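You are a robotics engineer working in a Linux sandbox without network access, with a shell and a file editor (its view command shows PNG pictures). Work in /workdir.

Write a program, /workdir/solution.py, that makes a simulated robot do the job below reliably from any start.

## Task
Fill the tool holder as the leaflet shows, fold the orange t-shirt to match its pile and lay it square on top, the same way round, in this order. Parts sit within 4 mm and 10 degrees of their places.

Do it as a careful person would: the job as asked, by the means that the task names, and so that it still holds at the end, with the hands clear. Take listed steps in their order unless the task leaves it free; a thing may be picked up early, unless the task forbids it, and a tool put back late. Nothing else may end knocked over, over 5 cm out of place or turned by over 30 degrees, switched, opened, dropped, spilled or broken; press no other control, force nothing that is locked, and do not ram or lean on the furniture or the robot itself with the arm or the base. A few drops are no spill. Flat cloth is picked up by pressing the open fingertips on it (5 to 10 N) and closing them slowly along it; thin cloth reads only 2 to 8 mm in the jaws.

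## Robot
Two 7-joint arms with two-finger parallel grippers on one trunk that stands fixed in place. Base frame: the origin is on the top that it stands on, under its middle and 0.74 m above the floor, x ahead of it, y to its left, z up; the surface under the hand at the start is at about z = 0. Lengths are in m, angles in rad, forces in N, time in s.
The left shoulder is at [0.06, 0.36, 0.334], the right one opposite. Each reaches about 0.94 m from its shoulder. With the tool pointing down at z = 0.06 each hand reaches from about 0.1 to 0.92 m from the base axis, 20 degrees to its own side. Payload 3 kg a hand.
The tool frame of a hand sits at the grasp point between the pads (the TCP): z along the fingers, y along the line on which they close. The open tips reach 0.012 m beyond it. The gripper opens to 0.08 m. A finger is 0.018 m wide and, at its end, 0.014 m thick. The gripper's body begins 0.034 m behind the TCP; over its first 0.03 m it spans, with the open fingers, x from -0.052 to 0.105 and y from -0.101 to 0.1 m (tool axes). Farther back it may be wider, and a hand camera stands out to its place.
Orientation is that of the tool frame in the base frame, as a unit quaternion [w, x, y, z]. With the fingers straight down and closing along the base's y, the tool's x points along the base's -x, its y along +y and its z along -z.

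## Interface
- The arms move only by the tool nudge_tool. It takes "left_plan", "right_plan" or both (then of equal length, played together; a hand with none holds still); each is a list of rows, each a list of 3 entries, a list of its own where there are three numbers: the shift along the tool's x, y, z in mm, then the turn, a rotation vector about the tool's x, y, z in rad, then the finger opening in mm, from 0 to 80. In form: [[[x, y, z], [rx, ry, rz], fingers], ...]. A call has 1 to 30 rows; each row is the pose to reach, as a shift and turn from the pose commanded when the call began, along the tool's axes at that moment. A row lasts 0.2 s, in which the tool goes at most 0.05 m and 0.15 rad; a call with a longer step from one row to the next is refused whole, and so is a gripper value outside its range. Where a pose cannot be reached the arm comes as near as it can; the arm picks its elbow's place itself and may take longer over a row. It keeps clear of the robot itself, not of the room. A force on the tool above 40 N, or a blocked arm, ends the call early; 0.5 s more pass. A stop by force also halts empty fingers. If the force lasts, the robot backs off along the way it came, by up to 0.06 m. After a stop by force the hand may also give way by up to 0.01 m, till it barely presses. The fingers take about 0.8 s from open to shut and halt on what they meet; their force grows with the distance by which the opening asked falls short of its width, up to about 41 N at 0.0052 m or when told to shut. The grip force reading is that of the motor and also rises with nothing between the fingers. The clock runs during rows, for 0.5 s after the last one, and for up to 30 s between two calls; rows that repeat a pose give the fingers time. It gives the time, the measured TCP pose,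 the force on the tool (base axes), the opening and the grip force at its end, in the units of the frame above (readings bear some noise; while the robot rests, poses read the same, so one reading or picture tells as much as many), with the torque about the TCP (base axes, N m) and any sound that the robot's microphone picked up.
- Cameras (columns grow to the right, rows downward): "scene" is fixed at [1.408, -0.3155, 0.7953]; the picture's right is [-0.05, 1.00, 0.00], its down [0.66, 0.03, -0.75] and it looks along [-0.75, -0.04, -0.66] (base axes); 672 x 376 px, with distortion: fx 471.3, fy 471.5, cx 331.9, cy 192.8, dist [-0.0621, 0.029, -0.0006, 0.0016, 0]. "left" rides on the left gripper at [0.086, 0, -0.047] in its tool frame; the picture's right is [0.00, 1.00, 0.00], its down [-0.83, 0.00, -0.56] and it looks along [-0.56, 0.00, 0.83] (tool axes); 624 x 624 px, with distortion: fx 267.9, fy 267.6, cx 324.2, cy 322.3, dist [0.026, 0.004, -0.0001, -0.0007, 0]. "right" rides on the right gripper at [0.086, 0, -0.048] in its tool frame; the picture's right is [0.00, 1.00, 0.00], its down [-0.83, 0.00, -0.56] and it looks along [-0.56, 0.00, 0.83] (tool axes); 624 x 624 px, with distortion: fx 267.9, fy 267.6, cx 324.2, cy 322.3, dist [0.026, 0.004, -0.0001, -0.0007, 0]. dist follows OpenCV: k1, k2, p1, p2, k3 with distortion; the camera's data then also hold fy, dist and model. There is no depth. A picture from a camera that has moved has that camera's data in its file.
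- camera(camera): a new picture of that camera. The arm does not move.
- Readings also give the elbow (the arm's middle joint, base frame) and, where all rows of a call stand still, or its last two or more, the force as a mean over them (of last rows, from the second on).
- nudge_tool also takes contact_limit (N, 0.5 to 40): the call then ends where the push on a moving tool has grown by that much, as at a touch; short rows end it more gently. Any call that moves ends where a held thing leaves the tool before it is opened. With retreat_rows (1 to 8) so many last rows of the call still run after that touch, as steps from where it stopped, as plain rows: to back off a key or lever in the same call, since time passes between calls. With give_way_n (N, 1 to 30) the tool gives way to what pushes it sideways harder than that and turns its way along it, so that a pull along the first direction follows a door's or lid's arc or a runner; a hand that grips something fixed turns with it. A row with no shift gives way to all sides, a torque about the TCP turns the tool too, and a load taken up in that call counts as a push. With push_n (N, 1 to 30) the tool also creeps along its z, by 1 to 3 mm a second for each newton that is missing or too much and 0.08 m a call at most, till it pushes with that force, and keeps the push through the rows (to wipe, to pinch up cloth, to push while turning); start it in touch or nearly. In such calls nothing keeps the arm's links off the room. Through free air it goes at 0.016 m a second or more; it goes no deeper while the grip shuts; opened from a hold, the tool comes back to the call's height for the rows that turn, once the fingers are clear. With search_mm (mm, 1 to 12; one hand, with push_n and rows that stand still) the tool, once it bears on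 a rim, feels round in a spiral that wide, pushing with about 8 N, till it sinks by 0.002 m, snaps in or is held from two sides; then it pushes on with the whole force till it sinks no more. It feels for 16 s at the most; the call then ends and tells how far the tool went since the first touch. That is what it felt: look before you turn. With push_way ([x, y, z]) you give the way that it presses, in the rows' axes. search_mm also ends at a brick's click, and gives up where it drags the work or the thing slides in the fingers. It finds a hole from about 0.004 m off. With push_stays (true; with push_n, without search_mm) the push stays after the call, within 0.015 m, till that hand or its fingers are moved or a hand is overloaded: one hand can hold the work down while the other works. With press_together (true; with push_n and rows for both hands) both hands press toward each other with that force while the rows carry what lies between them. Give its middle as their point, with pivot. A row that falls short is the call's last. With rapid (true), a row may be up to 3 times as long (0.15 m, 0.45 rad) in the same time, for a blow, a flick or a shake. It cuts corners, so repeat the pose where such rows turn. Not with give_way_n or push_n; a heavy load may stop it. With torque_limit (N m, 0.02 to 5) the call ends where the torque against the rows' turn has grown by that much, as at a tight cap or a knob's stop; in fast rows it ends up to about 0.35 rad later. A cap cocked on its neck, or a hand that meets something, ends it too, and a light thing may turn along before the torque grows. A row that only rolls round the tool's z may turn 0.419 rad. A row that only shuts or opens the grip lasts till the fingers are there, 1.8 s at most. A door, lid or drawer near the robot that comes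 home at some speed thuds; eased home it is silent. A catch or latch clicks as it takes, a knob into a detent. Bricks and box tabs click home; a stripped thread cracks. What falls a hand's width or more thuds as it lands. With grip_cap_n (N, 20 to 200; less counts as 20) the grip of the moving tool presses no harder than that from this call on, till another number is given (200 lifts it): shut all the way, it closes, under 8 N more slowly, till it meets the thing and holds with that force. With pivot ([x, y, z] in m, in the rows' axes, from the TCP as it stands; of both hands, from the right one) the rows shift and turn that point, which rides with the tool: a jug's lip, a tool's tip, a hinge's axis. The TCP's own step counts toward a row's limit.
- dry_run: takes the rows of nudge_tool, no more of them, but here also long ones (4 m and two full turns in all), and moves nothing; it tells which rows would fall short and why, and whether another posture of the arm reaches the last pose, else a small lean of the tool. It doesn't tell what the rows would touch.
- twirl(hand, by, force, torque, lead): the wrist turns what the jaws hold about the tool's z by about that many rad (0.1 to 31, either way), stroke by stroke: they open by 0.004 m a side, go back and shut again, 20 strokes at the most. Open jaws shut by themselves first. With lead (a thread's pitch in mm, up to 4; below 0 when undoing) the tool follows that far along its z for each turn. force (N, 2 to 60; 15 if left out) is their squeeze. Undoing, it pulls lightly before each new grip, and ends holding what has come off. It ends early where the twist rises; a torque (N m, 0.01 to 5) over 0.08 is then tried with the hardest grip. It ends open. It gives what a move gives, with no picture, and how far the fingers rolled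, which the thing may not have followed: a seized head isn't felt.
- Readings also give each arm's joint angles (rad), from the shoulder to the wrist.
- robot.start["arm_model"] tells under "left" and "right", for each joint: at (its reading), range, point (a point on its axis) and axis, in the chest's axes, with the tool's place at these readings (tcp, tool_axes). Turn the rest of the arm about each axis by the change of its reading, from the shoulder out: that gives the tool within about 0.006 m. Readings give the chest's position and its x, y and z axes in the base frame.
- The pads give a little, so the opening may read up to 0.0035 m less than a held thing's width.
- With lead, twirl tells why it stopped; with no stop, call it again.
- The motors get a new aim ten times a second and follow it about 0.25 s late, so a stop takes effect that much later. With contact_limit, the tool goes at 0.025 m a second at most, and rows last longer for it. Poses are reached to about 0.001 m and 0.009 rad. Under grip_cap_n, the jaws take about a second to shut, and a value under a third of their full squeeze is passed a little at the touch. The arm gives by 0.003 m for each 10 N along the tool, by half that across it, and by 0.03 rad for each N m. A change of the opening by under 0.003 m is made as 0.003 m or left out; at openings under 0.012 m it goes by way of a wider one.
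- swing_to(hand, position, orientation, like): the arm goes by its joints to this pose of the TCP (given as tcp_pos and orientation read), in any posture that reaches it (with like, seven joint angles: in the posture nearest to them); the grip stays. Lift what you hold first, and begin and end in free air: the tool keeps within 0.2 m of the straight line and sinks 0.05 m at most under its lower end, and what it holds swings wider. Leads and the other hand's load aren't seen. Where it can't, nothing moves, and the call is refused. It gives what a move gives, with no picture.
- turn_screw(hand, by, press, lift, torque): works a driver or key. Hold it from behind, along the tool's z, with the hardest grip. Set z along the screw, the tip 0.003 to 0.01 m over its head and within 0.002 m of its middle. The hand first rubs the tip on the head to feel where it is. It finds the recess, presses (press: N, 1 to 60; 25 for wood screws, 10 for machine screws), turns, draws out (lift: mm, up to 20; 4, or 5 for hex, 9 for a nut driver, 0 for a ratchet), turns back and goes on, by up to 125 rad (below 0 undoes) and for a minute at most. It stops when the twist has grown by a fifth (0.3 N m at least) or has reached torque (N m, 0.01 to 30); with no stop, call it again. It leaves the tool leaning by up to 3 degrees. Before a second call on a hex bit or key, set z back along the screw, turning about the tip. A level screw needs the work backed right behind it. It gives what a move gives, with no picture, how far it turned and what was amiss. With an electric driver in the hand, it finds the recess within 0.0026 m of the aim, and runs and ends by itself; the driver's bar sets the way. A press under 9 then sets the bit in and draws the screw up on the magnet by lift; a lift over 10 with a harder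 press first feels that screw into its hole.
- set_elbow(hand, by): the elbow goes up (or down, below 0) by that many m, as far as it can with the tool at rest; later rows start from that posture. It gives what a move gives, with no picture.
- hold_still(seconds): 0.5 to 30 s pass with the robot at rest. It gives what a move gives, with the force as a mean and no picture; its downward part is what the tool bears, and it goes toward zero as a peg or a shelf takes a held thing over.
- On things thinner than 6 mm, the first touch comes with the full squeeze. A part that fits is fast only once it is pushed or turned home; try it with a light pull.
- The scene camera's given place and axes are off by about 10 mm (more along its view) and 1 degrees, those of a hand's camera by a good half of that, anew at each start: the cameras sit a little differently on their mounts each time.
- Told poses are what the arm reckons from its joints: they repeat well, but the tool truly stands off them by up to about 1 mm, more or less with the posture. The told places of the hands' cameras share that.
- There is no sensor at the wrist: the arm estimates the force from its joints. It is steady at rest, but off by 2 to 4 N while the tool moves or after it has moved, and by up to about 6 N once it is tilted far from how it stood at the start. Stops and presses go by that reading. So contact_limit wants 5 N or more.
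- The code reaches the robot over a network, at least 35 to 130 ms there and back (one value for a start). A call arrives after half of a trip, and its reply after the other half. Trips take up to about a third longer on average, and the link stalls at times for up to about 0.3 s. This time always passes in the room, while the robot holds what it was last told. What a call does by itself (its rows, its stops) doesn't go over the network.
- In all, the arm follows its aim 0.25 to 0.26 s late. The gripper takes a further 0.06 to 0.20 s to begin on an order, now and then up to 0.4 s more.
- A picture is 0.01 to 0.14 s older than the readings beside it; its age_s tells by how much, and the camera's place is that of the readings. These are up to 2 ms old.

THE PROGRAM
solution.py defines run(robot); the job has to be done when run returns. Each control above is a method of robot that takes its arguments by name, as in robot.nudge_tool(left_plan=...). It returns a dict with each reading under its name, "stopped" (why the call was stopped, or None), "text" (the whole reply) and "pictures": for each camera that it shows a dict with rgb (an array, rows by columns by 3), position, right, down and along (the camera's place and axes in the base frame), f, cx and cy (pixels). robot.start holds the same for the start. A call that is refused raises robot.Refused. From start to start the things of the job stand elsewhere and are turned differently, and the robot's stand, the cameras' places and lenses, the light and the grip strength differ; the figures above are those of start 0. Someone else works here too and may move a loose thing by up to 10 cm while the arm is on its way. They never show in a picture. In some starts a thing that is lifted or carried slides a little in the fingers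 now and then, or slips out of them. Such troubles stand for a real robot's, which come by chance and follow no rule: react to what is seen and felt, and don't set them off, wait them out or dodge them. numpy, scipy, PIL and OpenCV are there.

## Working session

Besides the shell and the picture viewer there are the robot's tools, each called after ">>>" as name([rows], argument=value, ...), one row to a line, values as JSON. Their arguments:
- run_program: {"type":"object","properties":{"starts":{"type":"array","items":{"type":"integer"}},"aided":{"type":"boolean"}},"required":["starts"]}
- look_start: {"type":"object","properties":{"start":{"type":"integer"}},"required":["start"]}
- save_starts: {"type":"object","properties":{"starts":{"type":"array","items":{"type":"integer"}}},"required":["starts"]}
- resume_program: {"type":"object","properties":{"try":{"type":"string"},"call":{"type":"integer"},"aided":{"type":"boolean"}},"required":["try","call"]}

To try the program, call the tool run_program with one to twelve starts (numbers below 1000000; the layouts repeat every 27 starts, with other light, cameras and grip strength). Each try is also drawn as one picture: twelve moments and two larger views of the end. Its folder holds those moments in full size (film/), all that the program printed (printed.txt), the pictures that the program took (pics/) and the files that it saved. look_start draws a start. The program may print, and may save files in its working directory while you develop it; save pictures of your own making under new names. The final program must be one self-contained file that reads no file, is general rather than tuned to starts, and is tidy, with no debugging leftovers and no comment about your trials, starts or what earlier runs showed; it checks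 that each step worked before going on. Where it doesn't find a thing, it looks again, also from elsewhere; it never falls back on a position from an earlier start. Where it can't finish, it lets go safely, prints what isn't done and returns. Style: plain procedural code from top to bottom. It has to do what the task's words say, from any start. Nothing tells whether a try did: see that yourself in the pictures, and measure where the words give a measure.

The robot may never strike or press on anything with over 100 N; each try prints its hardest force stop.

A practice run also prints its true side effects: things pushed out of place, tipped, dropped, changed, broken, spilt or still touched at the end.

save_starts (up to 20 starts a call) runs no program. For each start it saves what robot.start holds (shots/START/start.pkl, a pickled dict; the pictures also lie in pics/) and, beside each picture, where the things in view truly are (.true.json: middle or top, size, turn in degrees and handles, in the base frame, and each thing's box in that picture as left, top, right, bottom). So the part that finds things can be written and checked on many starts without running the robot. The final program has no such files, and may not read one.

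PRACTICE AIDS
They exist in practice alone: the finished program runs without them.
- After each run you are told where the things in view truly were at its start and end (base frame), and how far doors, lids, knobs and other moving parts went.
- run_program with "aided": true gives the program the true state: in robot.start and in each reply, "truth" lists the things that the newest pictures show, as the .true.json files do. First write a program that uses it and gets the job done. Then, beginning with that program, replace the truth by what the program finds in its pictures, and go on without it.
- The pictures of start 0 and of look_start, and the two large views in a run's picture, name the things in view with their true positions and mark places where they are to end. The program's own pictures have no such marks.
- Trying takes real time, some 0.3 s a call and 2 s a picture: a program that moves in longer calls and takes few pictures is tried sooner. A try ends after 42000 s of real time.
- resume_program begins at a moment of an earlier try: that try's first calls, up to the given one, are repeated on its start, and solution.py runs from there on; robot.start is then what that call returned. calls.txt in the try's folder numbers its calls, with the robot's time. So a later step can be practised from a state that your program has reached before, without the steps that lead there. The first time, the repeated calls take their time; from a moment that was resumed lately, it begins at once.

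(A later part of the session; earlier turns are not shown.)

```bash
cd /workdir; cat src/f_shirt.py
```

```text
# ---------------------------------------------------------------- handling cloth

def go(robot, ways, step=0.03):
    """Takes the hands through their way points; where a tug of the cloth stops them, they go on from there."""
    if not play(robot, rows_through(ways, step)) and NOW['stopped']:
        gaps = sum(np.linalg.norm([point[0] - pose(hand)[0] for point in way], axis=1) for hand, way in ways.items())
        play(robot, rows_through({hand: way[min(gaps.argmin() + 1, len(way) - 1):] for hand, way in ways.items()}, step))


def holds_cloth(hand):
    return 0.0008 < NOW[hand + '_width'] < 0.015


def release(robot, hands):
    """Opens the hands where they are and lifts them off the cloth."""
    go(robot, {hand: [(*pose(hand), 30), (pose(hand)[0] + 0.05 * UP, pose(hand)[1], 45)] for hand in hands})


def pinch_rows(point, outward, axes, bite, thickness, depth):
    """Rows in which the inner finger holds the cloth down, a bite from its edge, and the outer one scoops it up."""
    slope, opening = thickness / (bite + 0.015), bite + 0.012
    tilt, rows = turn(np.cross(UP, outward), np.degrees(slope)), []
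    for width in np.linspace(opening, 0, 9):
        z = lowest_point(axes, 0) + max(thickness, slope * (width + 0.014)) - depth
        rows.append((at_height(point - bite * outward, z) + tilt @ outward * width / 2, tilt @ axes, 1000 * width))
    return [(rows[0][0] + z * UP, *rows[0][1:]) for z in (0.05, 0.028, 0.014, 0.008, 0.005, 0.003, 0.0015, 0)] + rows + rows[-1:] * 2


def pinch_edges(robot, edges, thickness, depth):
    """Pinches the cloth's edge at each hand's (point, outward direction, tool axes, bite). Tells whether all hold cloth."""
    empty = sorted(edges, reverse=True)
    for _ in range(4):
        paths = {hand: pinch_rows(*edges[hand], thickness, depth) for hand in empty}
        for hand, ((place, axes, opening), *_) in paths.items():
            set_fingers(robot, hand, opening)
            if not travel(robot, hand, place, axes, obstacles()):
                raise RuntimeError('the shirt is out of reach')
        if play(robot, paths):
            empty = [hand for hand in empty if not holds_cloth(hand)]
            thickness *= 0.7
        if not empty:
            return True
        release(robot, empty)
    release(robot, edges)
    return False


def bow(start, end, height, count):
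    """Rows that take a shut hand in a bow from one (place, axes) to another."""
    twist = Rotation.from_matrix(end[1] @ start[1].T).as_rotvec()
    return [(start[0] + (end[0] - start[0]) * (1 - np.cos(np.pi * t)) / 2 + height * np.sin(np.pi * t) * UP,
             Rotation.from_rotvec(t * twist).as_matrix() @ start[1], 0) for t in np.arange(1, count + 1) / count]


def stroke_rows(place, axes, forward, length):
    """Rows that let go, stroke forward and back away upward while the front finger stays put."""
    rows = [(place, axes, 15)] + [(place + part * length * forward, axes, 25) for part in (0.1, 0.3, 0.55, 0.8, 1)]
    return rows + [(place + (length - back) * forward + z * UP, axes, opening)
                   for back, z, opening in ((0.003, 0.01, 31), (0.013, 0.025, 51), (0.025, 0.042, 75), (0.03, 0.06, 75))]


def stroke_out(robot, forward, length):
    """Lets go and strokes the pinched edge flat in each hand's forward direction, as far as that hand reaches."""
    lengths = dict.fromkeys(forward, length)
    while True:
        paths = {hand: stroke_rows(*pose(hand), forward[hand], lengths[hand]) for hand in forward}
        short = [hand for hand, count in rows_in_reach(robot, paths).items() if count < len(paths[hand]) and lengths[hand] > 0]
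        if not short:
            return play(robot, paths)
        lengths.update({hand: max(lengths[hand] - 0.006, 0) for hand in short})


def slide(robot, spot, z, way):
    """Presses the open fingertips on the cloth at a spot and takes it through (shift, yaw) way points."""
    hand = down(way[0][1])
    set_fingers(robot, 'right', 80)
    if not travel(robot, 'right', at_height(spot, z + 0.055), hand, obstacles()):
        raise RuntimeError('the shirt is out of reach')
    move(robot, 'right', at_height(spot, z + 0.028))
    move(robot, 'right', at_height(spot, z + 0.004), step=0.004, contact_limit=6)
    start = pose('right')[0] - 0.0005 * UP
    play(robot, rows_through({'right': [(start + shift, down(yaw), 80) for shift, yaw in way]}, 0.015), push_n=7)
    rise(robot, 'right', z + 0.07)


# ---------------------------------------------------------------- folding the shirt

def turn_in_flap(robot, shirt, side, corners, creases):
    """Takes the corners over their creases, and slides the shirt until its other side is free to take. Gives the slide."""
    origin, axes, outline = shirt
    outward, bite = side * axes[:, 1], 0.025
    hands = {'left': axes @ down(0), 'right': axes @ down(0, -15)}
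    if not pinch_edges(robot, {hand: (origin + axes @ corners[hand], outward, hands[hand], bite) for hand in corners}, 0.003, 0.0015):
        return 0
    hands['right'], paths = axes @ down(0, -30), {}
    for hand in corners:
        reach = max(side * corners[hand][1] - bite - creases[hand], 0.015)
        end = at_height(pose(hand)[0] - 2 * reach * outward, 0.024 if hand == 'left' else 0.028 - 0.004 * side)
        paths[hand] = bow((pose(hand)[0] + 0.006 * UP, pose(hand)[1]), (end, hands[hand]), 0.72 * reach, 14)
    go(robot, paths, 0.048)
    to_hem = np.linalg.norm((origin + axes @ farthest(outline, 1, -side) - shoulder_of('left'))[:2])
    to_holder = ((origin + axes @ farthest(outline, 0, -side) - on_holder(box_corners(np.array([-BLOCK, BLOCK])))) @ axes[:, 1]).min()
    shift = max(to_hem - 0.765, 0.12 - to_holder, 0)
    if shift:
        ends = {hand: at_height(paths[hand][-1][0], lowest_point(hands[hand], 0) + 0.004) for hand in corners}
        go(robot, {hand: [(ends[hand] + way, hands[hand], 0) for way in (0, shift * axes[:, 1], shift * axes[:, 1] + 0.008 * UP)]
                   for hand in corners}, 0.012)
    stroke_out(robot, dict.fromkeys(corners, -outward), 0.045)
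    return shift


def fold_side(robot, shirt, side):
    """Folds the left (1) or right (-1) side in over the back, to half the pile's width."""
    half = KNOWN['pile'][2][1] / 2
    creases = {'left': half - 0.003, 'right': half + 0.006}
    for attempt in range(4):
        origin, axes, outline = shirt
        corners = {'left': farthest(outline, 1, side) - [0.015, 0, 0], 'right': farthest(outline[outline[:, 0] < 0.28], 0, side) + [0.006, 0, 0]}
        corners = {hand: corner for hand, corner in corners.items() if side * corner[1] > half + 0.02}
        if not corners:
            return shirt
        if attempt < 3:
            shift = turn_in_flap(robot, shirt, side, corners, creases)
            shirt = measure_shirt(robot, origin + axes @ [0.22, shift - 0.03 * (side + 1), 0], axes, 0.004)
    raise RuntimeError('a side of the shirt would not fold in')


def draw_from_base(robot, shirt):
    """Slides the strip along until there is room for the hands between its collar and the right arm's base."""
    for _ in range(3):
        origin, axes, _ = shirt
        lacking = 0.217 - (origin - shoulder_of('right')) @ axes[:, 0]
        if lacking < 0.006:
            return shirt
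        yaw = heading(axes[:, 0])
        slide(robot, origin + 0.36 * axes[:, 0], 0.004, [(0, yaw), (lacking * axes[:, 0], yaw)])
        shirt = measure_shirt(robot, middle_of(shirt) + lacking * axes[:, 0], axes, 0.005)
    raise RuntimeError('the shirt would not slide')


def fold_collar(robot, shirt):
    """Takes the strip by its shoulders and lays them on its hem, so that the front comes up."""
    bite, length = 0.031, KNOWN['pile'][2][0]
    for _ in range(3):
        origin, axes, outline = shirt
        along, upper = axes[:, 0], outline[outline[:, 0] < 0.1]
        hands = {'left': axes @ down(-90, 14), 'right': axes @ down(90, 14)}
        ys = {'left': upper[:, 1].max() - 0.021, 'right': upper[:, 1].min() + 0.021}
        spots = {hand: np.array([upper[abs(upper[:, 1] - y) < 0.004, 0].min(), y, 0]) for hand, y in ys.items()}
        if not pinch_edges(robot, {hand: (origin + axes @ spots[hand], -along, hands[hand], bite) for hand in HANDS}, 0.0035, 0.002):
            shirt = measure_shirt(robot, middle_of(shirt), axes, 0.005)
            continue
        ways, last = {}, {'left': turn([0, 1, 0], 30) @ down(-90, 18), 'right': turn([0, 1, 0], 20) @ down(90, 5)}
        for hand in HANDS:
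            start, reach = pose(hand)[0] + 0.008 * UP, length + 0.018 - spots[hand][0] - bite
            end = at_height(start + axes @ [2 * reach, 0.02 * ys[hand] + 0.007, 0], 0.036), axes @ last[hand]
            ways[hand] = bow((start, pose(hand)[1]), end, 0.7 * reach, 20)
        go(robot, ways, 0.035)
        stroke_out(robot, dict.fromkeys(HANDS, along), 0.03)
        shirt = measure_shirt(robot, origin + 0.37 * along, turn(UP, 180) @ axes, 0.015)
        if abs(np.ptp(shirt[2][:, 0]) - length) < 0.04:
            return shirt
        break
    raise RuntimeError('the shirt would not fold in half')


def turn_round(robot, shirt):
    """Slides the folded shirt before its pile and turns it the same way round."""
    middle, square, _ = KNOWN['pile']
    along = turn(UP, 180) @ shirt[1][:, 0]
    goal = middle - 0.33 * square[:, 1]
    goal -= max((goal - middle_of(shirt)) @ along + 0.06, 0) * along
    for _ in range(3):
        spot = middle_of(shirt)
        spin = (heading(square[:, 0]) - heading(shirt[1][:, 0]) + 90) % 360 - 90
        if abs(spin) < 15 and np.linalg.norm(goal - spot) < 0.04:
            return shirt
        first = min(215 - 1.05 * spin, 45)
        slide(robot, spot, 0.01, [(0, first)] + [(goal - spot, first + part * spin) for part in (0.1, 0.58, 1.05)])
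        shirt = measure_shirt(robot, goal, square, 0.015)
    raise RuntimeError('the folded shirt would not turn')


def outward_of(axes):
    """The level direction in which a hand's fingers open."""
    level = at_height(axes[:, 1], 0)
    return level / np.linalg.norm(level)


def right_landing(place):
    """The right hand's axes, turned as little as may be, for stroking at a place clear of the post and the left arm."""
    square, post = KNOWN['pile'][1], camera_post()
    base = shoulder_of('left') + np.vstack([ring(0.098, z, 60) for z in np.arange(0.08, 0.33, 0.01)])
    turns = np.array(list(product((8, 16, 24, 30), (5, 12, 20), (-8, 0, 8, 16))))
    hands = np.array([square @ turn(UP, yaw) @ turn([1, 0, 0], roll) @ down(0, lean) for yaw, roll, lean in turns])
    ends = np.array([place + 0.038 * outward_of(hand) for hand in hands])
    q = solve('right', ends, hands, np.tile(NOW['right_joint angles'], (len(hands), 1)), 20)[0]
    rooms = [hand_room(ends, hands, 25, base), arm_room('right', q, shoulder_of('left')[None] + NOW['chest position']) - 0.132,
             hand_room(ends, hands, 25, post) - 0.015, arm_room('right', q, post) - 0.02]
    k = np.argmin(abs(turns - [8, 0, -4]) @ [1, 0.5, 0.4] - [1500, 1500, 3000, 1500] @ np.minimum(rooms, 0))
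    return hands[k]


def landing_ways(starts, spots, short):
    """Way points that draw the pinched spots from their start poses to their places on the pile, or short of them.

    The hands turn so as to pass the camera post, each other and the left arm's base.
    """
    middle, square, _ = KNOWN['pile']
    ends = {hand: middle + square @ (spots[hand] + [0, -short, PILE_TOP + 0.033]) for hand in HANDS}
    left = square @ turn(UP, 20) @ turn([0, 1, 0], 15) @ down(-90, -45)
    turns = {'left': (left, left), 'right': (square @ turn(UP, 14) @ turn([1, 0, 0], 10) @ down(0, -10), right_landing(ends['right']))}
    ways = {}
    for hand, (passing, last) in turns.items():
        start, frame = starts[hand]
        steps = [(-0.25, 0.035, passing), (-0.09, 0.035, passing), (-0.03, 0.028, last), (0, 0, last)]
        ways[hand] = [(start + 0.02 * UP + 0.005 * square[:, 1], frame, 0)] + [(ends[hand] + square @ [0, y, z], axes, 0) for y, z, axes in steps]
    return ways


def smoothing_way(steps):
    """Way points for two fingertips side by side on the pile's collar end, from (y in its frame, height over it) steps."""
    middle, square, size = KNOWN['pile']
    hand, outer = square @ down(90, 15), 0.04 - size[0] / 2
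    x = max(outer + 0.02, ((camera_post() - middle) @ square[:, 0]).max() + 0.115)
    opening = min(2000 * (x - outer), 80)
    return {'right': [(middle + square @ [x, y, PILE_TOP + z + lowest_point(hand, opening)], hand, opening) for y, z in steps]}


def back_off(robot):
    """Takes the right hand to the pile's near side, where it has room to turn."""
    middle, square, _ = KNOWN['pile']
    move(robot, 'right', middle + square @ [0.07, -0.2, 0.22], square @ down(30), step=0.04)


def smooth(robot, steps):
    """Strokes over the pile's collar end through (y in its frame, height over it) steps, set back as far as the reach demands."""
    (place, axes, opening), = smoothing_way([(-0.09, 0.08)])['right']
    back_off(robot)
    set_fingers(robot, 'right', opening)
    if not travel(robot, 'right', place, axes, obstacles()):
        raise RuntimeError('the shirt on the pile is out of reach')
    ys = max(y for y, _ in steps) + np.linspace(-0.07, 0, 15)
    reached = rows_in_reach(robot, smoothing_way(product(ys, (0.016, 0.06))))['right'] // 2
    steps = np.array(steps) - [ys[-1] - ys[max(reached - 1, 0)], 0]
    go(robot, smoothing_way(steps[:1]))
    go(robot, smoothing_way([*steps[1:], (steps[-1, 0], 0.06)]), 0.005)
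    back_off(robot)


def land_on_pile(robot, spots, width):
    """Draws the pinched shirt over the pile as far as the left arm's base leaves room, and lets go with one hand after the other."""
    middle, square, _ = KNOWN['pile']
    lacking = max(max(0.1, 0.125 * square[1, 1]) + width / 2 - (shoulder_of('left') - middle) @ square[:, 1], 0)
    spots = {'left': spots['left'] - [0, 0.7 * lacking, 0], 'right': spots['right'] - [0, lacking + 0.003, 0]}
    for short in np.arange(0, 0.025, 0.005):
        ways = landing_ways({hand: pose(hand) for hand in HANDS}, spots, short)
        if all(count == len(ways[hand]) for hand, count in rows_in_reach(robot, ways).items()):
            break
    go(robot, ways, 0.02)
    stroke_out(robot, {'left': square[:, 0]}, 0.04)
    move(robot, 'left', pose('left')[0] + square @ [0.1, -0.15, 0.05])
    stroke_out(robot, {'right': outward_of(pose('right')[1])}, 0.04)
    park_left(robot)
    pinched = spots['right'][1] - short
    smooth(robot, [(pinched - 0.005, 0.055), (pinched + 0.035, 0.027), (pinched + 0.06, 0.015)])  # pats the raised edge down


def draw_onto_pile(robot, shirt):
    """Takes the folded shirt by the two corners next to the pile and draws it up on top."""
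    for bite, least in ((0.052, 0.0068), (0.058, 0.0062), (0.058, 0.003)):
        origin, axes, outline = shirt
        middle, (length, width) = bounds(outline, np.eye(3))
        x, y = middle[0] + 0.036 - length / 2, middle[1] + width / 2 - 0.034
        points = {'left': [outline[abs(outline[:, 1] - y) < 0.01, 0].max(), y, 0], 'right': [x, outline[abs(outline[:, 0] - x) < 0.01, 1].max(), 0]}
        hands, bites = {'left': axes @ down(-72, -35), 'right': axes @ down(8, -8)}, {'left': 0.037, 'right': bite}
        outward = {hand: outward_of(hands[hand]) for hand in HANDS}
        edges = {hand: (origin + axes @ points[hand], outward[hand], hands[hand], bites[hand]) for hand in HANDS}
        if pinch_edges(robot, edges, 0.009, 0.0025):
            if NOW['right_width'] > least:
                land_on_pile(robot, {hand: at_height((pose(hand)[0] - middle_of(shirt)) @ axes, 0) for hand in HANDS}, width)
                return shirt
            for hand in HANDS:  # too thin a pinch has missed the lower half
                move(robot, hand, pose(hand)[0] + 0.011 * UP)
                stroke_out(robot, {hand: outward[hand]}, 0.04)
        shirt = measure_shirt(robot, middle_of(shirt), axes, 0.015)
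    raise RuntimeError('the folded shirt could not be taken up')


def collar_on_pile(picture):
    """Where the two arcs of the collar's band show on the pile, as the y of their middle in its frame."""
    middle, square, size = KNOWN['pile']
    ink, spots = ink_map(picture, middle + square @ [0.045 - size[0] / 2, 0, PILE_TOP + 0.015], square, np.array([0.06, 0.12]))
    x, y = grid(np.arange(-26, 5) * 0.002, np.arange(-35, 36) * 0.002).transpose(2, 0, 1)
    arcs = sum(np.exp(-((x + inset + 12.5 * y ** 2) / 0.003) ** 2 / (1 + (25 * y) ** 2)) for inset in (0, 0.02))
    likeness = cv2.matchTemplate(np.minimum(ink, 0.05), arcs.astype(np.float32), cv2.TM_CCOEFF_NORMED).max(1)
    return np.average((spots[35:-35, 0] - middle) @ square[:, 1], weights=np.exp(likeness / 0.04))


def smooth_front(robot):
    """Strokes the near shoulder outward until the front lies flat with the collar in its middle.

    Gives the outline of shirt and pile, the picture of them and how far the collar is from their middle.
    """
    middle, square, _ = KNOWN['pile']
    for allowed in (-0.004, 0.008, 0.012, 1):
        outline, picture = look_down(robot, middle, PILE_TOP + 0.01, 0)
        collar, between_edges = collar_on_pile(picture), (bounds(outline, square)[0] - middle) @ square[:, 1]
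        offset = collar - between_edges / 2
        if offset < allowed:
            return outline, picture, collar - between_edges
        start = collar - 0.058
        smooth(robot, [(start, 0.04), (start, 0.009), (start - np.clip(offset + 0.005, 0.007, 0.022), 0.009)])


def offset_on_pile(picture, pattern, size):
    """Where the pattern of the shirt's front shows on the pile, as (likeness, shift in the pile's frame, turn)."""
    middle, square, _ = KNOWN['pile']
    matches = []
    for yaw in range(-25, 26):
        ink, spots = ink_map(picture, middle + (PILE_TOP + 0.013) * UP, square @ turn(UP, yaw), size / 2 + 0.08)
        _, likeness, _, (column, row) = cv2.minMaxLoc(cv2.matchTemplate(ink, pattern, cv2.TM_CCOEFF_NORMED))
        matches.append((likeness, at_height((spots[row + pattern.shape[0] // 2, column + pattern.shape[1] // 2] - middle) @ square, 0), yaw))
    return max(matches, key=lambda match: match[0])


def check_on_pile(shirt, outline, picture, collar):
    """Checks that the shirt lies square on the pile; shirt is how it lay before it was drawn up."""
    middle, square, pile_size = KNOWN['pile']
    size = bounds(shirt[2], np.eye(3))[1]
    pattern = ink_map(KNOWN['picture'], middle_of(shirt) + 0.013 * UP, shirt[1], size / 2 - 0.015)[0]
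    likeness, shift, yaw = offset_on_pile(picture, pattern, size)
    overhang = (abs((outline - middle) @ square)[:, :2] - pile_size / 2).max()
    if likeness < 0.4 or (abs(shift[:2]) + abs(size - pile_size) / 2).max() > 0.025 or abs(yaw) > 10 or overhang > 0.025:
        raise RuntimeError('the shirt does not lie square on the pile')
    if abs(size - pile_size).max() > 0.025 or abs(collar) > 0.025:
        raise RuntimeError('the shirt on the pile does not match it')
```

>>> run_program(starts=[154,155,156,157,158,159,160,161,162,163,164,165])

```text
start 154: the program ran to its end; ended at 534 s after 335 calls; force stops 0; side effects: none; picture: runs/100_start154/film.png
truly, at the start (base frame, m): chalk reel middle [0.862, -0.3, 0.016], turned 143.0 degrees; pocket tape middle [0.819, -0.406, 0.015], turned 143.0 degrees; plumb bob middle [0.756, -0.34, 0.013], turned 140.0 degrees; white crayon middle [0.755, -0.246, 0.009], turned 144.0 degrees; black crayon middle [0.628, -0.303, 0.009], turned 118.0 degrees; chalk flask middle [0.889, -0.442, 0.051], turned 160.0 degrees; orange t-shirt middle [0.418, -0.19, 0.002], its own corners (two of the hem, then the upper outer ends) [[0.473, 0.122, 0.002], [0.73, -0.136, 0.003], [0.522, -0.474, 0.003], [0.134, -0.086, 0.003]], the middle of its top edge [0.26, -0.349, 0.002], 100% lying open; tool holder leaflet middle [0.581, -0.773, 0.133], turned 134.0 degrees
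truly, at the end (base frame, m): chalk reel middle [0.765, -0.497, 0.053], turned 136.0 degrees; pocket tape middle [0.686, -0.418, 0.052], turned 39.0 degrees; plumb bob middle [0.669, -0.512, 0.049], turned 0.0 degrees; white crayon middle [0.739, -0.583, 0.064], turned -3.0 degrees; black crayon middle [0.706, -0.551, 0.064], turned -11.0 degrees; chalk flask middle [0.627, -0.47, 0.059], turned 171.0 degrees; orange t-shirt middle [0.212, 0.169, 0.052], its own corners (two of the hem, then the upper outer ends) [[0.162, 0.066, 0.057], [0.116, 0.112, 0.055], [0.176, 0.138, 0.047], [0.156, 0.174, 0.062]], the middle of its top edge [0.139, 0.079, 0.05], 27% lying open; folded orange t-shirt middle [0.209, 0.165, 0.031], turned 141.0 degrees; folded orange t-shirt middle [0.213, 0.16, 0.01], turned 138.0 degrees
The holder is filled and the shirt lies folded on its pile.

start 155: the program ran to its end; ended at 532 s after 318 calls; force stops 0; side effects: none; picture: runs/100_start155/film.png
truly, at the start (base frame, m): chalk reel middle [0.899, -0.338, 0.016], turned 124.0 degrees; pocket tape middle [0.83, -0.417, 0.015], turned 136.0 degrees; plumb bob middle [0.756, -0.33, 0.013], turned 136.0 degrees; white crayon middle [0.719, -0.298, 0.009], turned 142.0 degrees; black crayon middle [0.655, -0.277, 0.009], turned 142.0 degrees; chalk flask middle [0.872, -0.481, 0.051], turned 133.0 degrees; orange t-shirt middle [0.418, -0.19, 0.002], its own corners (two of the hem, then the upper outer ends) [[0.473, 0.122, 0.002], [0.73, -0.136, 0.003], [0.522, -0.474, 0.003], [0.134, -0.086, 0.003]], the middle of its top edge [0.26, -0.349, 0.002], 100% lying open
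truly, at the end (base frame, m): chalk reel middle [0.766, -0.496, 0.053], turned 135.0 degrees; pocket tape middle [0.686, -0.417, 0.052], turned 144.0 degrees; plumb bob middle [0.667, -0.514, 0.049], turned -43.0 degrees; white crayon middle [0.74, -0.584, 0.064], turned -19.0 degrees; black crayon middle [0.706, -0.55, 0.064], turned -11.0 degrees; chalk flask middle [0.626, -0.47, 0.059], turned 113.0 degrees; orange t-shirt middle [0.211, 0.133, 0.053], its own corners (two of the hem, then the upper outer ends) [[0.141, 0.037, 0.05], [0.095, 0.095, 0.051], [0.168, 0.185, 0.056], [0.159, 0.141, 0.062]], the middle of its top edge [0.121, 0.063, 0.05], 27% lying open; folded orange t-shirt middle [0.202, 0.134, 0.031], turned 127.0 degrees; folded orange t-shirt middle [0.202, 0.137, 0.01], turned 125.0 degrees
The holder is filled and the shirt lies folded on its pile.

start 156: the program ran to its end; ended at 559 s after 353 calls; force stops 0; side effects: none; picture: runs/100_start156/film.png
truly, at the start (base frame, m): chalk reel middle [0.919, -0.338, 0.016], turned 131.0 degrees; pocket tape middle [0.839, -0.404, 0.015], turned 127.0 degrees; plumb bob middle [0.759, -0.334, 0.013], turned 135.0 degrees; white crayon middle [0.688, -0.312, 0.009], turned 132.0 degrees; black crayon middle [0.705, -0.22, 0.009], turned 149.0 degrees; chalk flask middle [0.903, -0.446, 0.051], turned 147.0 degrees; orange t-shirt middle [0.418, -0.19, 0.002], its own corners (two of the hem, then the upper outer ends) [[0.473, 0.122, 0.002], [0.73, -0.136, 0.003], [0.522, -0.474, 0.003], [0.134, -0.086, 0.003]], the middle of its top edge [0.26, -0.349, 0.002], 100% lying open
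truly, at the end (base frame, m): chalk reel middle [0.766, -0.496, 0.053], turned 136.0 degrees; pocket tape middle [0.687, -0.418, 0.052], turned 136.0 degrees; plumb bob middle [0.668, -0.512, 0.049], turned -45.0 degrees; white crayon middle [0.739, -0.583, 0.064], turned -3.0 degrees; black crayon middle [0.706, -0.55, 0.064], turned -3.0 degrees; chalk flask middle [0.626, -0.471, 0.059], turned 50.0 degrees; orange t-shirt middle [0.191, 0.13, 0.053], its own corners (two of the hem, then the upper outer ends) [[0.112, 0.043, 0.05], [0.082, 0.097, 0.054], [0.191, 0.092, 0.046], [0.149, 0.143, 0.063]], the middle of its top edge [0.097, 0.062, 0.05], 27% lying open; folded orange t-shirt middle [0.183, 0.129, 0.031], turned 126.0 degrees; folded orange t-shirt middle [0.182, 0.132, 0.01], turned 124.0 degrees
The holder is filled and the shirt lies folded on its pile.

start 157: the program ran to its end; ended at 662 s after 403 calls; force stops 0; side effects: none; picture: runs/100_start157/film.png
truly, at the start (base frame, m): chalk reel middle [0.919, -0.308, 0.016], turned 129.0 degrees; pocket tape middle [0.848, -0.377, 0.015], turned 134.0 degrees; plumb bob middle [0.801, -0.303, 0.013], turned 134.0 degrees; white crayon middle [0.754, -0.245, 0.009], turned 127.0 degrees; black crayon middle [0.744, -0.176, 0.009], turned 147.0 degrees; chalk flask middle [0.923, -0.422, 0.051], turned 128.0 degrees; orange t-shirt middle [0.453, -0.155, 0.002], its own corners (two of the hem, then the upper outer ends) [[0.508, 0.158, 0.002], [0.766, -0.1, 0.003], [0.558, -0.439, 0.003], [0.169, -0.051, 0.003]], the middle of its top edge [0.295, -0.313, 0.002], 100% lying open; tool holder leaflet middle [0.559, -0.674, 0.133], turned 139.0 degrees
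truly, at the end (base frame, m): chalk reel middle [0.802, -0.462, 0.053], turned 135.0 degrees; pocket tape middle [0.722, -0.382, 0.052], turned 39.0 degrees; plumb bob middle [0.704, -0.476, 0.049], turned 1.0 degrees; white crayon middle [0.775, -0.548, 0.064], turned -3.0 degrees; black crayon middle [0.74, -0.515, 0.064], turned -31.0 degrees; chalk flask middle [0.661, -0.435, 0.059], turned 69.0 degrees; orange t-shirt middle [0.169, 0.159, 0.052], its own corners (two of the hem, then the upper outer ends) [[0.135, 0.048, 0.051], [0.079, 0.09, 0.057], [0.132, 0.145, 0.047], [0.118, 0.158, 0.055]], the middle of its top edge [0.1, 0.065, 0.05], 28% lying open; folded orange t-shirt middle [0.161, 0.155, 0.031], turned 144.0 degrees; folded orange t-shirt middle [0.168, 0.148, 0.01], turned 141.0 degrees
The holder is filled and the shirt lies folded on its pile.

start 158: the program ran to its end; ended at 538 s after 333 calls; force stops 0; side effects: none; picture: runs/100_start158/film.png
truly, at the start (base frame, m): chalk reel middle [0.914, -0.352, 0.016], turned 143.0 degrees; pocket tape middle [0.794, -0.385, 0.015], turned 137.0 degrees; plumb bob middle [0.749, -0.32, 0.013], turned 134.0 degrees; white crayon middle [0.696, -0.306, 0.009], turned 139.0 degrees; black crayon middle [0.703, -0.211, 0.009], turned 132.0 degrees; chalk flask middle [0.85, -0.455, 0.051], turned 147.0 degrees; orange t-shirt middle [0.418, -0.19, 0.002], its own corners (two of the hem, then the upper outer ends) [[0.473, 0.122, 0.002], [0.73, -0.136, 0.003], [0.522, -0.474, 0.003], [0.134, -0.086, 0.003]], the middle of its top edge [0.259, -0.349, 0.002], 100% lying open
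truly, at the end (base frame, m): chalk reel middle [0.767, -0.497, 0.053], turned 135.0 degrees; pocket tape middle [0.687, -0.417, 0.052], turned 30.0 degrees; plumb bob middle [0.668, -0.512, 0.049], turned 1.0 degrees; white crayon middle [0.74, -0.584, 0.064], turned -4.0 degrees; black crayon middle [0.706, -0.55, 0.064], turned -11.0 degrees; chalk flask middle [0.626, -0.471, 0.059], turned 133.0 degrees; orange t-shirt middle [0.224, 0.174, 0.054], its own corners (two of the hem, then the upper outer ends) [[0.16, 0.072, 0.051], [0.115, 0.142, 0.055], [0.183, 0.226, 0.05], [0.256, 0.111, 0.051]], the middle of its top edge [0.128, 0.113, 0.05], 27% lying open; folded orange t-shirt middle [0.213, 0.181, 0.031], turned 125.0 degrees; folded orange t-shirt middle [0.216, 0.179, 0.01], turned 122.0 degrees
The holder is filled and the shirt lies folded on its pile.

start 159: the program ran to its end; ended at 575 s after 358 calls; force stops 0; side effects: none; picture: runs/100_start159/film.png
truly, at the start (base frame, m): chalk reel middle [0.913, -0.364, 0.016], turned 113.0 degrees; pocket tape middle [0.796, -0.387, 0.015], turned 158.0 degrees; plumb bob middle [0.754, -0.317, 0.013], turned 138.0 degrees; white crayon middle [0.721, -0.282, 0.009], turned 139.0 degrees; black crayon middle [0.672, -0.238, 0.009], turned 152.0 degrees; chalk flask middle [0.863, -0.449, 0.051], turned 139.0 degrees; orange t-shirt middle [0.418, -0.19, 0.002], its own corners (two of the hem, then the upper outer ends) [[0.473, 0.122, 0.002], [0.73, -0.136, 0.003], [0.522, -0.474, 0.003], [0.134, -0.086, 0.003]], the middle of its top edge [0.259, -0.349, 0.002], 100% lying open; tool holder leaflet middle [0.625, -0.748, 0.133], turned 134.0 degrees
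truly, at the end (base frame, m): chalk reel middle [0.765, -0.496, 0.053], turned 136.0 degrees; pocket tape middle [0.686, -0.417, 0.052], turned 174.0 degrees; plumb bob middle [0.667, -0.513, 0.049], turned 0.0 degrees; white crayon middle [0.739, -0.583, 0.064], turned -19.0 degrees; black crayon middle [0.706, -0.55, 0.064], turned -3.0 degrees; chalk flask middle [0.626, -0.471, 0.059], turned 123.0 degrees; orange t-shirt middle [0.191, 0.165, 0.053], its own corners (two of the hem, then the upper outer ends) [[0.134, 0.065, 0.05], [0.102, 0.107, 0.051], [0.172, 0.139, 0.047], [0.137, 0.171, 0.059]], the middle of its top edge [0.111, 0.081, 0.05], 27% lying open; folded orange t-shirt middle [0.186, 0.161, 0.031], turned 137.0 degrees; folded orange t-shirt middle [0.191, 0.161, 0.01], turned 134.0 degrees
The holder is filled and the shirt lies folded on its pile.

start 160: the program ran to its end; ended at 532 s after 328 calls; force stops 0; side effects: none; picture: runs/100_start160/film.png
truly, at the start (base frame, m): chalk reel middle [0.89, -0.322, 0.016], turned 139.0 degrees; pocket tape middle [0.845, -0.394, 0.015], turned 141.0 degrees; plumb bob middle [0.76, -0.322, 0.013], turned 130.0 degrees; white crayon middle [0.699, -0.308, 0.009], turned 131.0 degrees; black crayon middle [0.683, -0.24, 0.009], turned 119.0 degrees; chalk flask middle [0.887, -0.47, 0.051], turned 158.0 degrees; orange t-shirt middle [0.418, -0.19, 0.002], its own corners (two of the hem, then the upper outer ends) [[0.473, 0.122, 0.002], [0.73, -0.136, 0.003], [0.522, -0.474, 0.003], [0.134, -0.086, 0.003]], the middle of its top edge [0.259, -0.349, 0.002], 100% lying open; tool holder leaflet middle [0.596, -0.78, 0.133], turned 141.0 degrees
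truly, at the end (base frame, m): chalk reel middle [0.765, -0.497, 0.053], turned 135.0 degrees; pocket tape middle [0.686, -0.417, 0.052], turned -125.0 degrees; plumb bob middle [0.669, -0.511, 0.049], turned -42.0 degrees; white crayon middle [0.739, -0.584, 0.064], turned -3.0 degrees; black crayon middle [0.706, -0.551, 0.064], turned -3.0 degrees; chalk flask middle [0.626, -0.471, 0.059], turned 164.0 degrees; orange t-shirt middle [0.275, 0.145, 0.054], its own corners (two of the hem, then the upper outer ends) [[0.223, 0.034, 0.052], [0.18, 0.086, 0.052], [0.229, 0.17, 0.05], [0.305, 0.106, 0.05]], the middle of its top edge [0.201, 0.059, 0.049], 27% lying open; folded orange t-shirt middle [0.266, 0.147, 0.031], turned 137.0 degrees; folded orange t-shirt middle [0.272, 0.145, 0.01], turned 135.0 degrees
The holder is filled and the shirt lies folded on its pile.

start 161: the program ran to its end; ended at 559 s after 335 calls; force stops 0; side effects: none; picture: runs/100_start161/film.png
truly, at the start (base frame, m): chalk reel middle [0.9, -0.321, 0.016], turned 135.0 degrees; pocket tape middle [0.841, -0.413, 0.015], turned 124.0 degrees; plumb bob middle [0.755, -0.328, 0.013], turned 142.0 degrees; white crayon middle [0.726, -0.279, 0.009], turned 142.0 degrees; black crayon middle [0.653, -0.243, 0.009], turned 140.0 degrees; chalk flask middle [0.899, -0.452, 0.051], turned 115.0 degrees; orange t-shirt middle [0.418, -0.19, 0.002], its own corners (two of the hem, then the upper outer ends) [[0.473, 0.122, 0.002], [0.73, -0.136, 0.003], [0.522, -0.474, 0.003], [0.134, -0.086, 0.003]], the middle of its top edge [0.259, -0.349, 0.002], 100% lying open; tool holder leaflet middle [0.595, -0.751, 0.133], turned 115.0 degrees
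truly, at the end (base frame, m): chalk reel middle [0.766, -0.497, 0.053], turned 136.0 degrees; pocket tape middle [0.686, -0.416, 0.052], turned -139.0 degrees; plumb bob middle [0.669, -0.512, 0.049], turned 0.0 degrees; white crayon middle [0.738, -0.583, 0.064], turned -12.0 degrees; black crayon middle [0.705, -0.55, 0.064], turned -3.0 degrees; chalk flask middle [0.625, -0.471, 0.059], turned 16.0 degrees; orange t-shirt middle [0.166, 0.17, 0.053], its own corners (two of the hem, then the upper outer ends) [[0.079, 0.096, 0.052], [0.054, 0.155, 0.056], [0.138, 0.245, 0.051], [0.201, 0.091, 0.052]], the middle of its top edge [0.062, 0.122, 0.05], 27% lying open; folded orange t-shirt middle [0.157, 0.17, 0.031], turned 116.0 degrees; folded orange t-shirt middle [0.161, 0.167, 0.01], turned 113.0 degrees
The holder is filled and the shirt lies folded on its pile.

start 162: the program ran to its end; ended at 149 s after 79 calls; force stops 0; side effects: none; picture: runs/100_start162/film.png
truly, at the start (base frame, m): chalk reel middle [0.889, -0.318, 0.016], turned 146.0 degrees; pocket tape middle [0.819, -0.397, 0.015], turned 154.0 degrees; plumb bob middle [0.751, -0.326, 0.013], turned 144.0 degrees; white crayon middle [0.712, -0.28, 0.009], turned 130.0 degrees; black crayon middle [0.705, -0.201, 0.009], turned 123.0 degrees; chalk flask middle [0.895, -0.466, 0.051], turned 118.0 degrees; orange t-shirt middle [0.418, -0.19, 0.002], its own corners (two of the hem, then the upper outer ends) [[0.473, 0.122, 0.002], [0.73, -0.136, 0.003], [0.522, -0.474, 0.003], [0.134, -0.086, 0.003]], the middle of its top edge [0.26, -0.349, 0.002], 100% lying open; tool holder leaflet middle [0.633, -0.743, 0.133], turned 149.0 degrees
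truly, at the end (base frame, m): chalk reel middle [0.889, -0.318, 0.016], turned 146.0 degrees; pocket tape middle [0.819, -0.397, 0.015], turned 154.0 degrees; plumb bob middle [0.751, -0.326, 0.013], turned 144.0 degrees; white crayon middle [0.74, -0.584, 0.064], turned -3.0 degrees; black crayon middle [0.778, -0.497, 0.053], turned 24.0 degrees; chalk flask middle [0.895, -0.466, 0.051], turned 118.0 degrees; orange t-shirt middle [0.418, -0.19, 0.002], its own corners (two of the hem, then the upper outer ends) [[0.473, 0.122, 0.002], [0.73, -0.136, 0.002], [0.522, -0.474, 0.002], [0.134, -0.086, 0.002]], the middle of its top edge [0.26, -0.349, 0.002], 100% lying open; folded orange t-shirt middle [0.205, 0.213, 0.031], turned 135.0 degrees; folded orange t-shirt middle [0.209, 0.213, 0.01], turned 133.0 degrees; tool holder leaflet middle [0.633, -0.743, 0.133], turned 149.0 degrees
Stopped: the black crayon was not found. Not done: black crayon, plumb bob, chalk flask, chalk reel, pocket tape, folding the shirt, laying it on the pile.

start 163: the program ran to its end; ended at 617 s after 392 calls; force stops 0; side effects: none; picture: runs/100_start163/film.png
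truly, at the start (base frame, m): chalk reel middle [0.921, -0.351, 0.016], turned 121.0 degrees; pocket tape middle [0.82, -0.408, 0.015], turned 146.0 degrees; plumb bob middle [0.765, -0.315, 0.013], turned 134.0 degrees; white crayon middle [0.716, -0.287, 0.009], turned 134.0 degrees; black crayon middle [0.665, -0.279, 0.009], turned 128.0 degrees; chalk flask middle [0.887, -0.477, 0.051], turned 122.0 degrees; orange t-shirt middle [0.418, -0.19, 0.002], its own corners (two of the hem, then the upper outer ends) [[0.473, 0.122, 0.002], [0.73, -0.136, 0.003], [0.522, -0.474, 0.003], [0.134, -0.086, 0.003]], the middle of its top edge [0.26, -0.349, 0.002], 100% lying open
truly, at the end (base frame, m): chalk reel middle [0.765, -0.496, 0.053], turned 135.0 degrees; pocket tape middle [0.687, -0.417, 0.052], turned 58.0 degrees; plumb bob middle [0.668, -0.511, 0.049], turned -29.0 degrees; white crayon middle [0.739, -0.584, 0.064], turned -3.0 degrees; black crayon middle [0.707, -0.551, 0.064], turned -11.0 degrees; chalk flask middle [0.626, -0.471, 0.059], turned 96.0 degrees; orange t-shirt middle [0.174, 0.159, 0.052], its own corners (two of the hem, then the upper outer ends) [[0.097, 0.071, 0.057], [0.072, 0.125, 0.051], [0.139, 0.178, 0.05], [0.119, 0.178, 0.055]], the middle of its top edge [0.078, 0.094, 0.05], 27% lying open; folded orange t-shirt middle [0.169, 0.154, 0.031], turned 123.0 degrees; folded orange t-shirt middle [0.169, 0.156, 0.01], turned 121.0 degrees
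The holder is filled and the shirt lies folded on its pile.

start 164: the program ran to its end; ended at 553 s after 347 calls; force stops 0; side effects: none; picture: runs/100_start164/film.png
truly, at the start (base frame, m): chalk reel middle [0.88, -0.347, 0.016], turned 143.0 degrees; pocket tape middle [0.802, -0.402, 0.015], turned 140.0 degrees; plumb bob middle [0.751, -0.324, 0.013], turned 132.0 degrees; white crayon middle [0.741, -0.263, 0.009], turned 135.0 degrees; black crayon middle [0.661, -0.269, 0.009], turned 133.0 degrees; chalk flask middle [0.9, -0.477, 0.051], turned 157.0 degrees; orange t-shirt middle [0.418, -0.19, 0.002], its own corners (two of the hem, then the upper outer ends) [[0.473, 0.122, 0.002], [0.73, -0.136, 0.003], [0.522, -0.474, 0.003], [0.134, -0.086, 0.003]], the middle of its top edge [0.259, -0.349, 0.002], 100% lying open; tool holder leaflet middle [0.52, -0.769, 0.133], turned 137.0 degrees
truly, at the end (base frame, m): chalk reel middle [0.765, -0.497, 0.053], turned 136.0 degrees; pocket tape middle [0.687, -0.417, 0.052], turned 159.0 degrees; plumb bob middle [0.669, -0.511, 0.049], turned -40.0 degrees; white crayon middle [0.739, -0.584, 0.064], turned -19.0 degrees; black crayon middle [0.706, -0.551, 0.064], turned 5.0 degrees; chalk flask middle [0.626, -0.471, 0.059], turned 124.0 degrees; orange t-shirt middle [0.163, 0.171, 0.053], its own corners (two of the hem, then the upper outer ends) [[0.098, 0.075, 0.057], [0.061, 0.128, 0.051], [0.151, 0.118, 0.047], [0.114, 0.182, 0.057]], the middle of its top edge [0.075, 0.097, 0.051], 27% lying open; folded orange t-shirt middle [0.165, 0.164, 0.031], turned 130.0 degrees; folded orange t-shirt middle [0.166, 0.167, 0.01], turned 127.0 degrees
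The holder is filled and the shirt lies folded on its pile.

start 165: the program ran to its end; ended at 536 s after 328 calls; force stops 0; side effects: none; picture: runs/100_start165/film.png
truly, at the start (base frame, m): chalk reel middle [0.875, -0.331, 0.016], turned 138.0 degrees; pocket tape middle [0.825, -0.422, 0.015], turned 147.0 degrees; plumb bob middle [0.768, -0.311, 0.013], turned 125.0 degrees; white crayon middle [0.75, -0.253, 0.009], turned 130.0 degrees; black crayon middle [0.645, -0.344, 0.009], turned 133.0 degrees; chalk flask middle [0.867, -0.498, 0.051], turned 106.0 degrees; orange t-shirt middle [0.418, -0.19, 0.002], its own corners (two of the hem, then the upper outer ends) [[0.473, 0.122, 0.002], [0.73, -0.136, 0.003], [0.522, -0.474, 0.003], [0.134, -0.086, 0.003]], the middle of its top edge [0.26, -0.349, 0.002], 100% lying open; tool holder leaflet middle [0.579, -0.757, 0.133], turned 131.0 degrees
truly, at the end (base frame, m): chalk reel middle [0.765, -0.497, 0.053], turned 135.0 degrees; pocket tape middle [0.685, -0.416, 0.052], turned 54.0 degrees; plumb bob middle [0.67, -0.511, 0.049], turned -45.0 degrees; white crayon middle [0.738, -0.584, 0.064], turned -3.0 degrees; black crayon middle [0.705, -0.55, 0.064], turned -11.0 degrees; chalk flask middle [0.626, -0.47, 0.059], turned 89.0 degrees; orange t-shirt middle [0.182, 0.14, 0.052], its own corners (two of the hem, then the upper outer ends) [[0.115, 0.037, 0.049], [0.066, 0.1, 0.052], [0.14, 0.202, 0.054], [0.126, 0.154, 0.063]], the middle of its top edge [0.088, 0.074, 0.05], 28% lying open; folded orange t-shirt middle [0.174, 0.144, 0.031], turned 127.0 degrees; folded orange t-shirt middle [0.177, 0.144, 0.01], turned 124.0 degrees
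The holder is filled and the shirt lies folded on its pile.
```

```bash
cd /workdir; cmp solution.py tmp/final_100.py && echo same; ls runs/100_start162 runs/100_start162/pics; tail -45 runs/100_start162/calls.txt | cut -c1-220; cat tmp/ends.py | head -60
```

```text
same
runs/100_start162:
calls.txt
film
film.png
pics
printed.txt
solution.py

runs/100_start162/pics:
000_left.json
000_left.png
000_right.json
000_right.png
000_scene.json
000_scene.png
004_right.json
004_right.png
008_right.json
008_right.png
011_right.json
011_right.png
015_right.json
015_right.png
022_right.json
022_right.png
028_right.json
028_right.png
055_right.json
055_right.png
062_right.json
062_right.png
083_right.json
083_right.png
087_right.json
087_right.png
092_right.json
092_right.png
096_right.json
096_right.png
100_right.json
100_right.png
35 60.5 s nudge_tool
36 61.2 s nudge_tool
37 64.3 s nudge_tool
38 65.3 s nudge_tool
39 66.3 s nudge_tool
40 67.5 s nudge_tool
41 68.9 s nudge_tool
42 71.5 s swing_to
43 72.3 s nudge_tool
44 72.7 s camera
45 82.5 s swing_to
46 85.5 s swing_to
47 86.3 s nudge_tool
48 87.7 s nudge_tool
49 88.1 s camera
50 89.1 s nudge_tool
51 91.5 s nudge_tool
52 92.3 s nudge_tool
53 93.1 s nudge_tool
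54 93.9 s nudge_tool
55 95.1 s nudge_tool
56 96.3 s nudge_tool
57 98.2 s nudge_tool
58 100.8 s swing_to
59 102.9 s swing_to
60 103.9 s nudge_tool
61 105.1 s nudge_tool
62 106.3 s nudge_tool
63 107.7 s nudge_tool
64 110.1 s swing_to
65 110.9 s nudge_tool
66 111.3 s camera
67 118.6 s swing_to
68 120.1 s nudge_tool
69 120.5 s camera
70 128.4 s swing_to
71 131.2 s swing_to
72 132.0 s nudge_tool
73 132.4 s camera
74 139.1 s swing_to
75 139.9 s nudge_tool
76 140.3 s camera
77 147.8 s swing_to
78 148.5 s nudge_tool
79 149.0 s camera
import sys,glob,json,cv2,numpy as np
runs=sys.argv[1:]; ims=[]
for r in runs:
    f=sorted(glob.glob(f'/workdir/runs/{r}/pics/*_right.png'))[-1]
    im=cv2.imread(f)
    hsv=cv2.cvtColor(im,cv2.COLOR_BGR2HSV); m=((hsv[...,0]<14)&(hsv[...,1]>170)&(hsv[...,2]>30)).astype(np.uint8); m[400:]=0
    n,l,st,c=cv2.connectedComponentsWithStats(m); k=1+st[1:,4].argmax(); x,y=c[k].astype(int)
    crop=cv2.getRectSubPix(im,(290,290),(float(x),float(y)))
    crop=cv2.resize(crop,None,fx=1.65,fy=1.65,interpolation=cv2.INTER_CUBIC)
    crop=(255*(crop/255.)**0.65).astype(np.uint8)
    cv2.putText(crop,r,(5,18),0,0.6,(255,255,255),2); ims.append(crop)
while len(ims)%4: ims.append(ims[0]*0)
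cv2.imwrite('/workdir/tmp/o.png',np.vstack([np.hstack(ims[i:i+4]) for i in range(0,len(ims),4)]))
```

View /workdir/runs/100_start162/film.png

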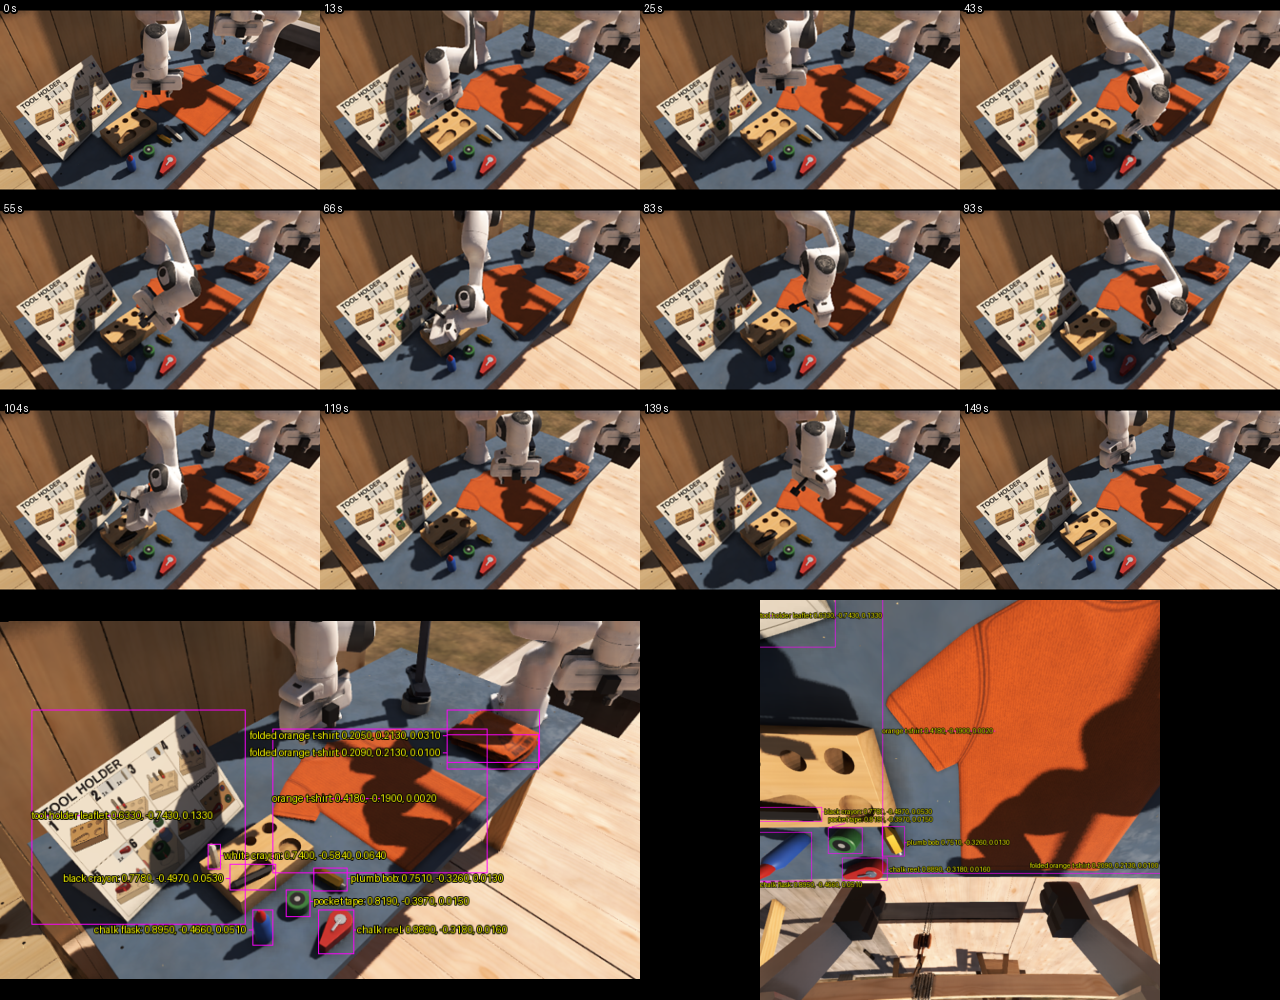

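```bash
cd /workdir; python3 - <<'E'
import cv2,numpy as np
ims=[]
for n in ('083','092','096','100'):
    ims.append(cv2.imread(f'runs/100_start162/pics/{n}_right.png'))
cv2.imwrite('tmp/o1.png',np.vstack([np.hstack(ims[:2]),np.hstack(ims[2:])]))
E
python3 tmp/ends.py $(ls runs | grep ^100_ | grep -v 162); cat tmp/dd.py | head -40; cat tmp/full.sh tmp/res.sh; cat runs/100_start162/pics/083_right.json
```

```text
import sys,glob,pickle,time; sys.path.insert(0,'/workdir/tmp')
exec(''.join(open(f).read() for f in sorted(glob.glob('/workdir/src/[a-y]_*.py'))))
np.set_printoptions(linewidth=200,suppress=True,precision=4)
def load(f):
    d=pickle.load(open(glob.glob('/workdir/runs/'+f+'*.pkl')[0] if not f.startswith('/') else f,'rb'))
    NOW.clear(); NOW.update(d['now']); KNOWN.clear(); KNOWN.update(d['known']); PLACES.clear(); PLACES.update(d['places'])
    p=d['picture']
    if 'free' not in p: p['free']=free_pixels(p,*pose('right'),NOW['right_width'])
    return d
def true_thing(name): return next((t for t in NOW['truth'] if t['name']==name),None)
def save(f,im): cv2.imwrite(f,im[...,::-1])
#!/bin/bash
cd /workdir; cat src/[a-z]_*.py tmp/dev_log.py > solution.py; printf '_run = run\ndef run(robot): _run(_wrap(robot))\n' >> solution.py; python3 -c "import ast;ast.parse(open('solution.py').read())"
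#!/bin/bash
cd /workdir; cat src/[a-z]_*.py tmp/dev_log.py tmp/dev_res.py $1 > solution.py; python3 -c "import ast;ast.parse(open('solution.py').read())"
{"position": [0.5947, -0.4198, 0.297], "right": [-0.0024, 1.0, -0.0026], "down": [0.8276, 0.0034, 0.5614], "along": [0.5614, -0.0008, -0.8276], "f": 267.9, "cx": 324.2, "cy": 322.3, "fy": 267.6, "dist": [0.026, 0.004, -0.0001, -0.0007, 0], "model": "radial", "age_s": 0.12}
```

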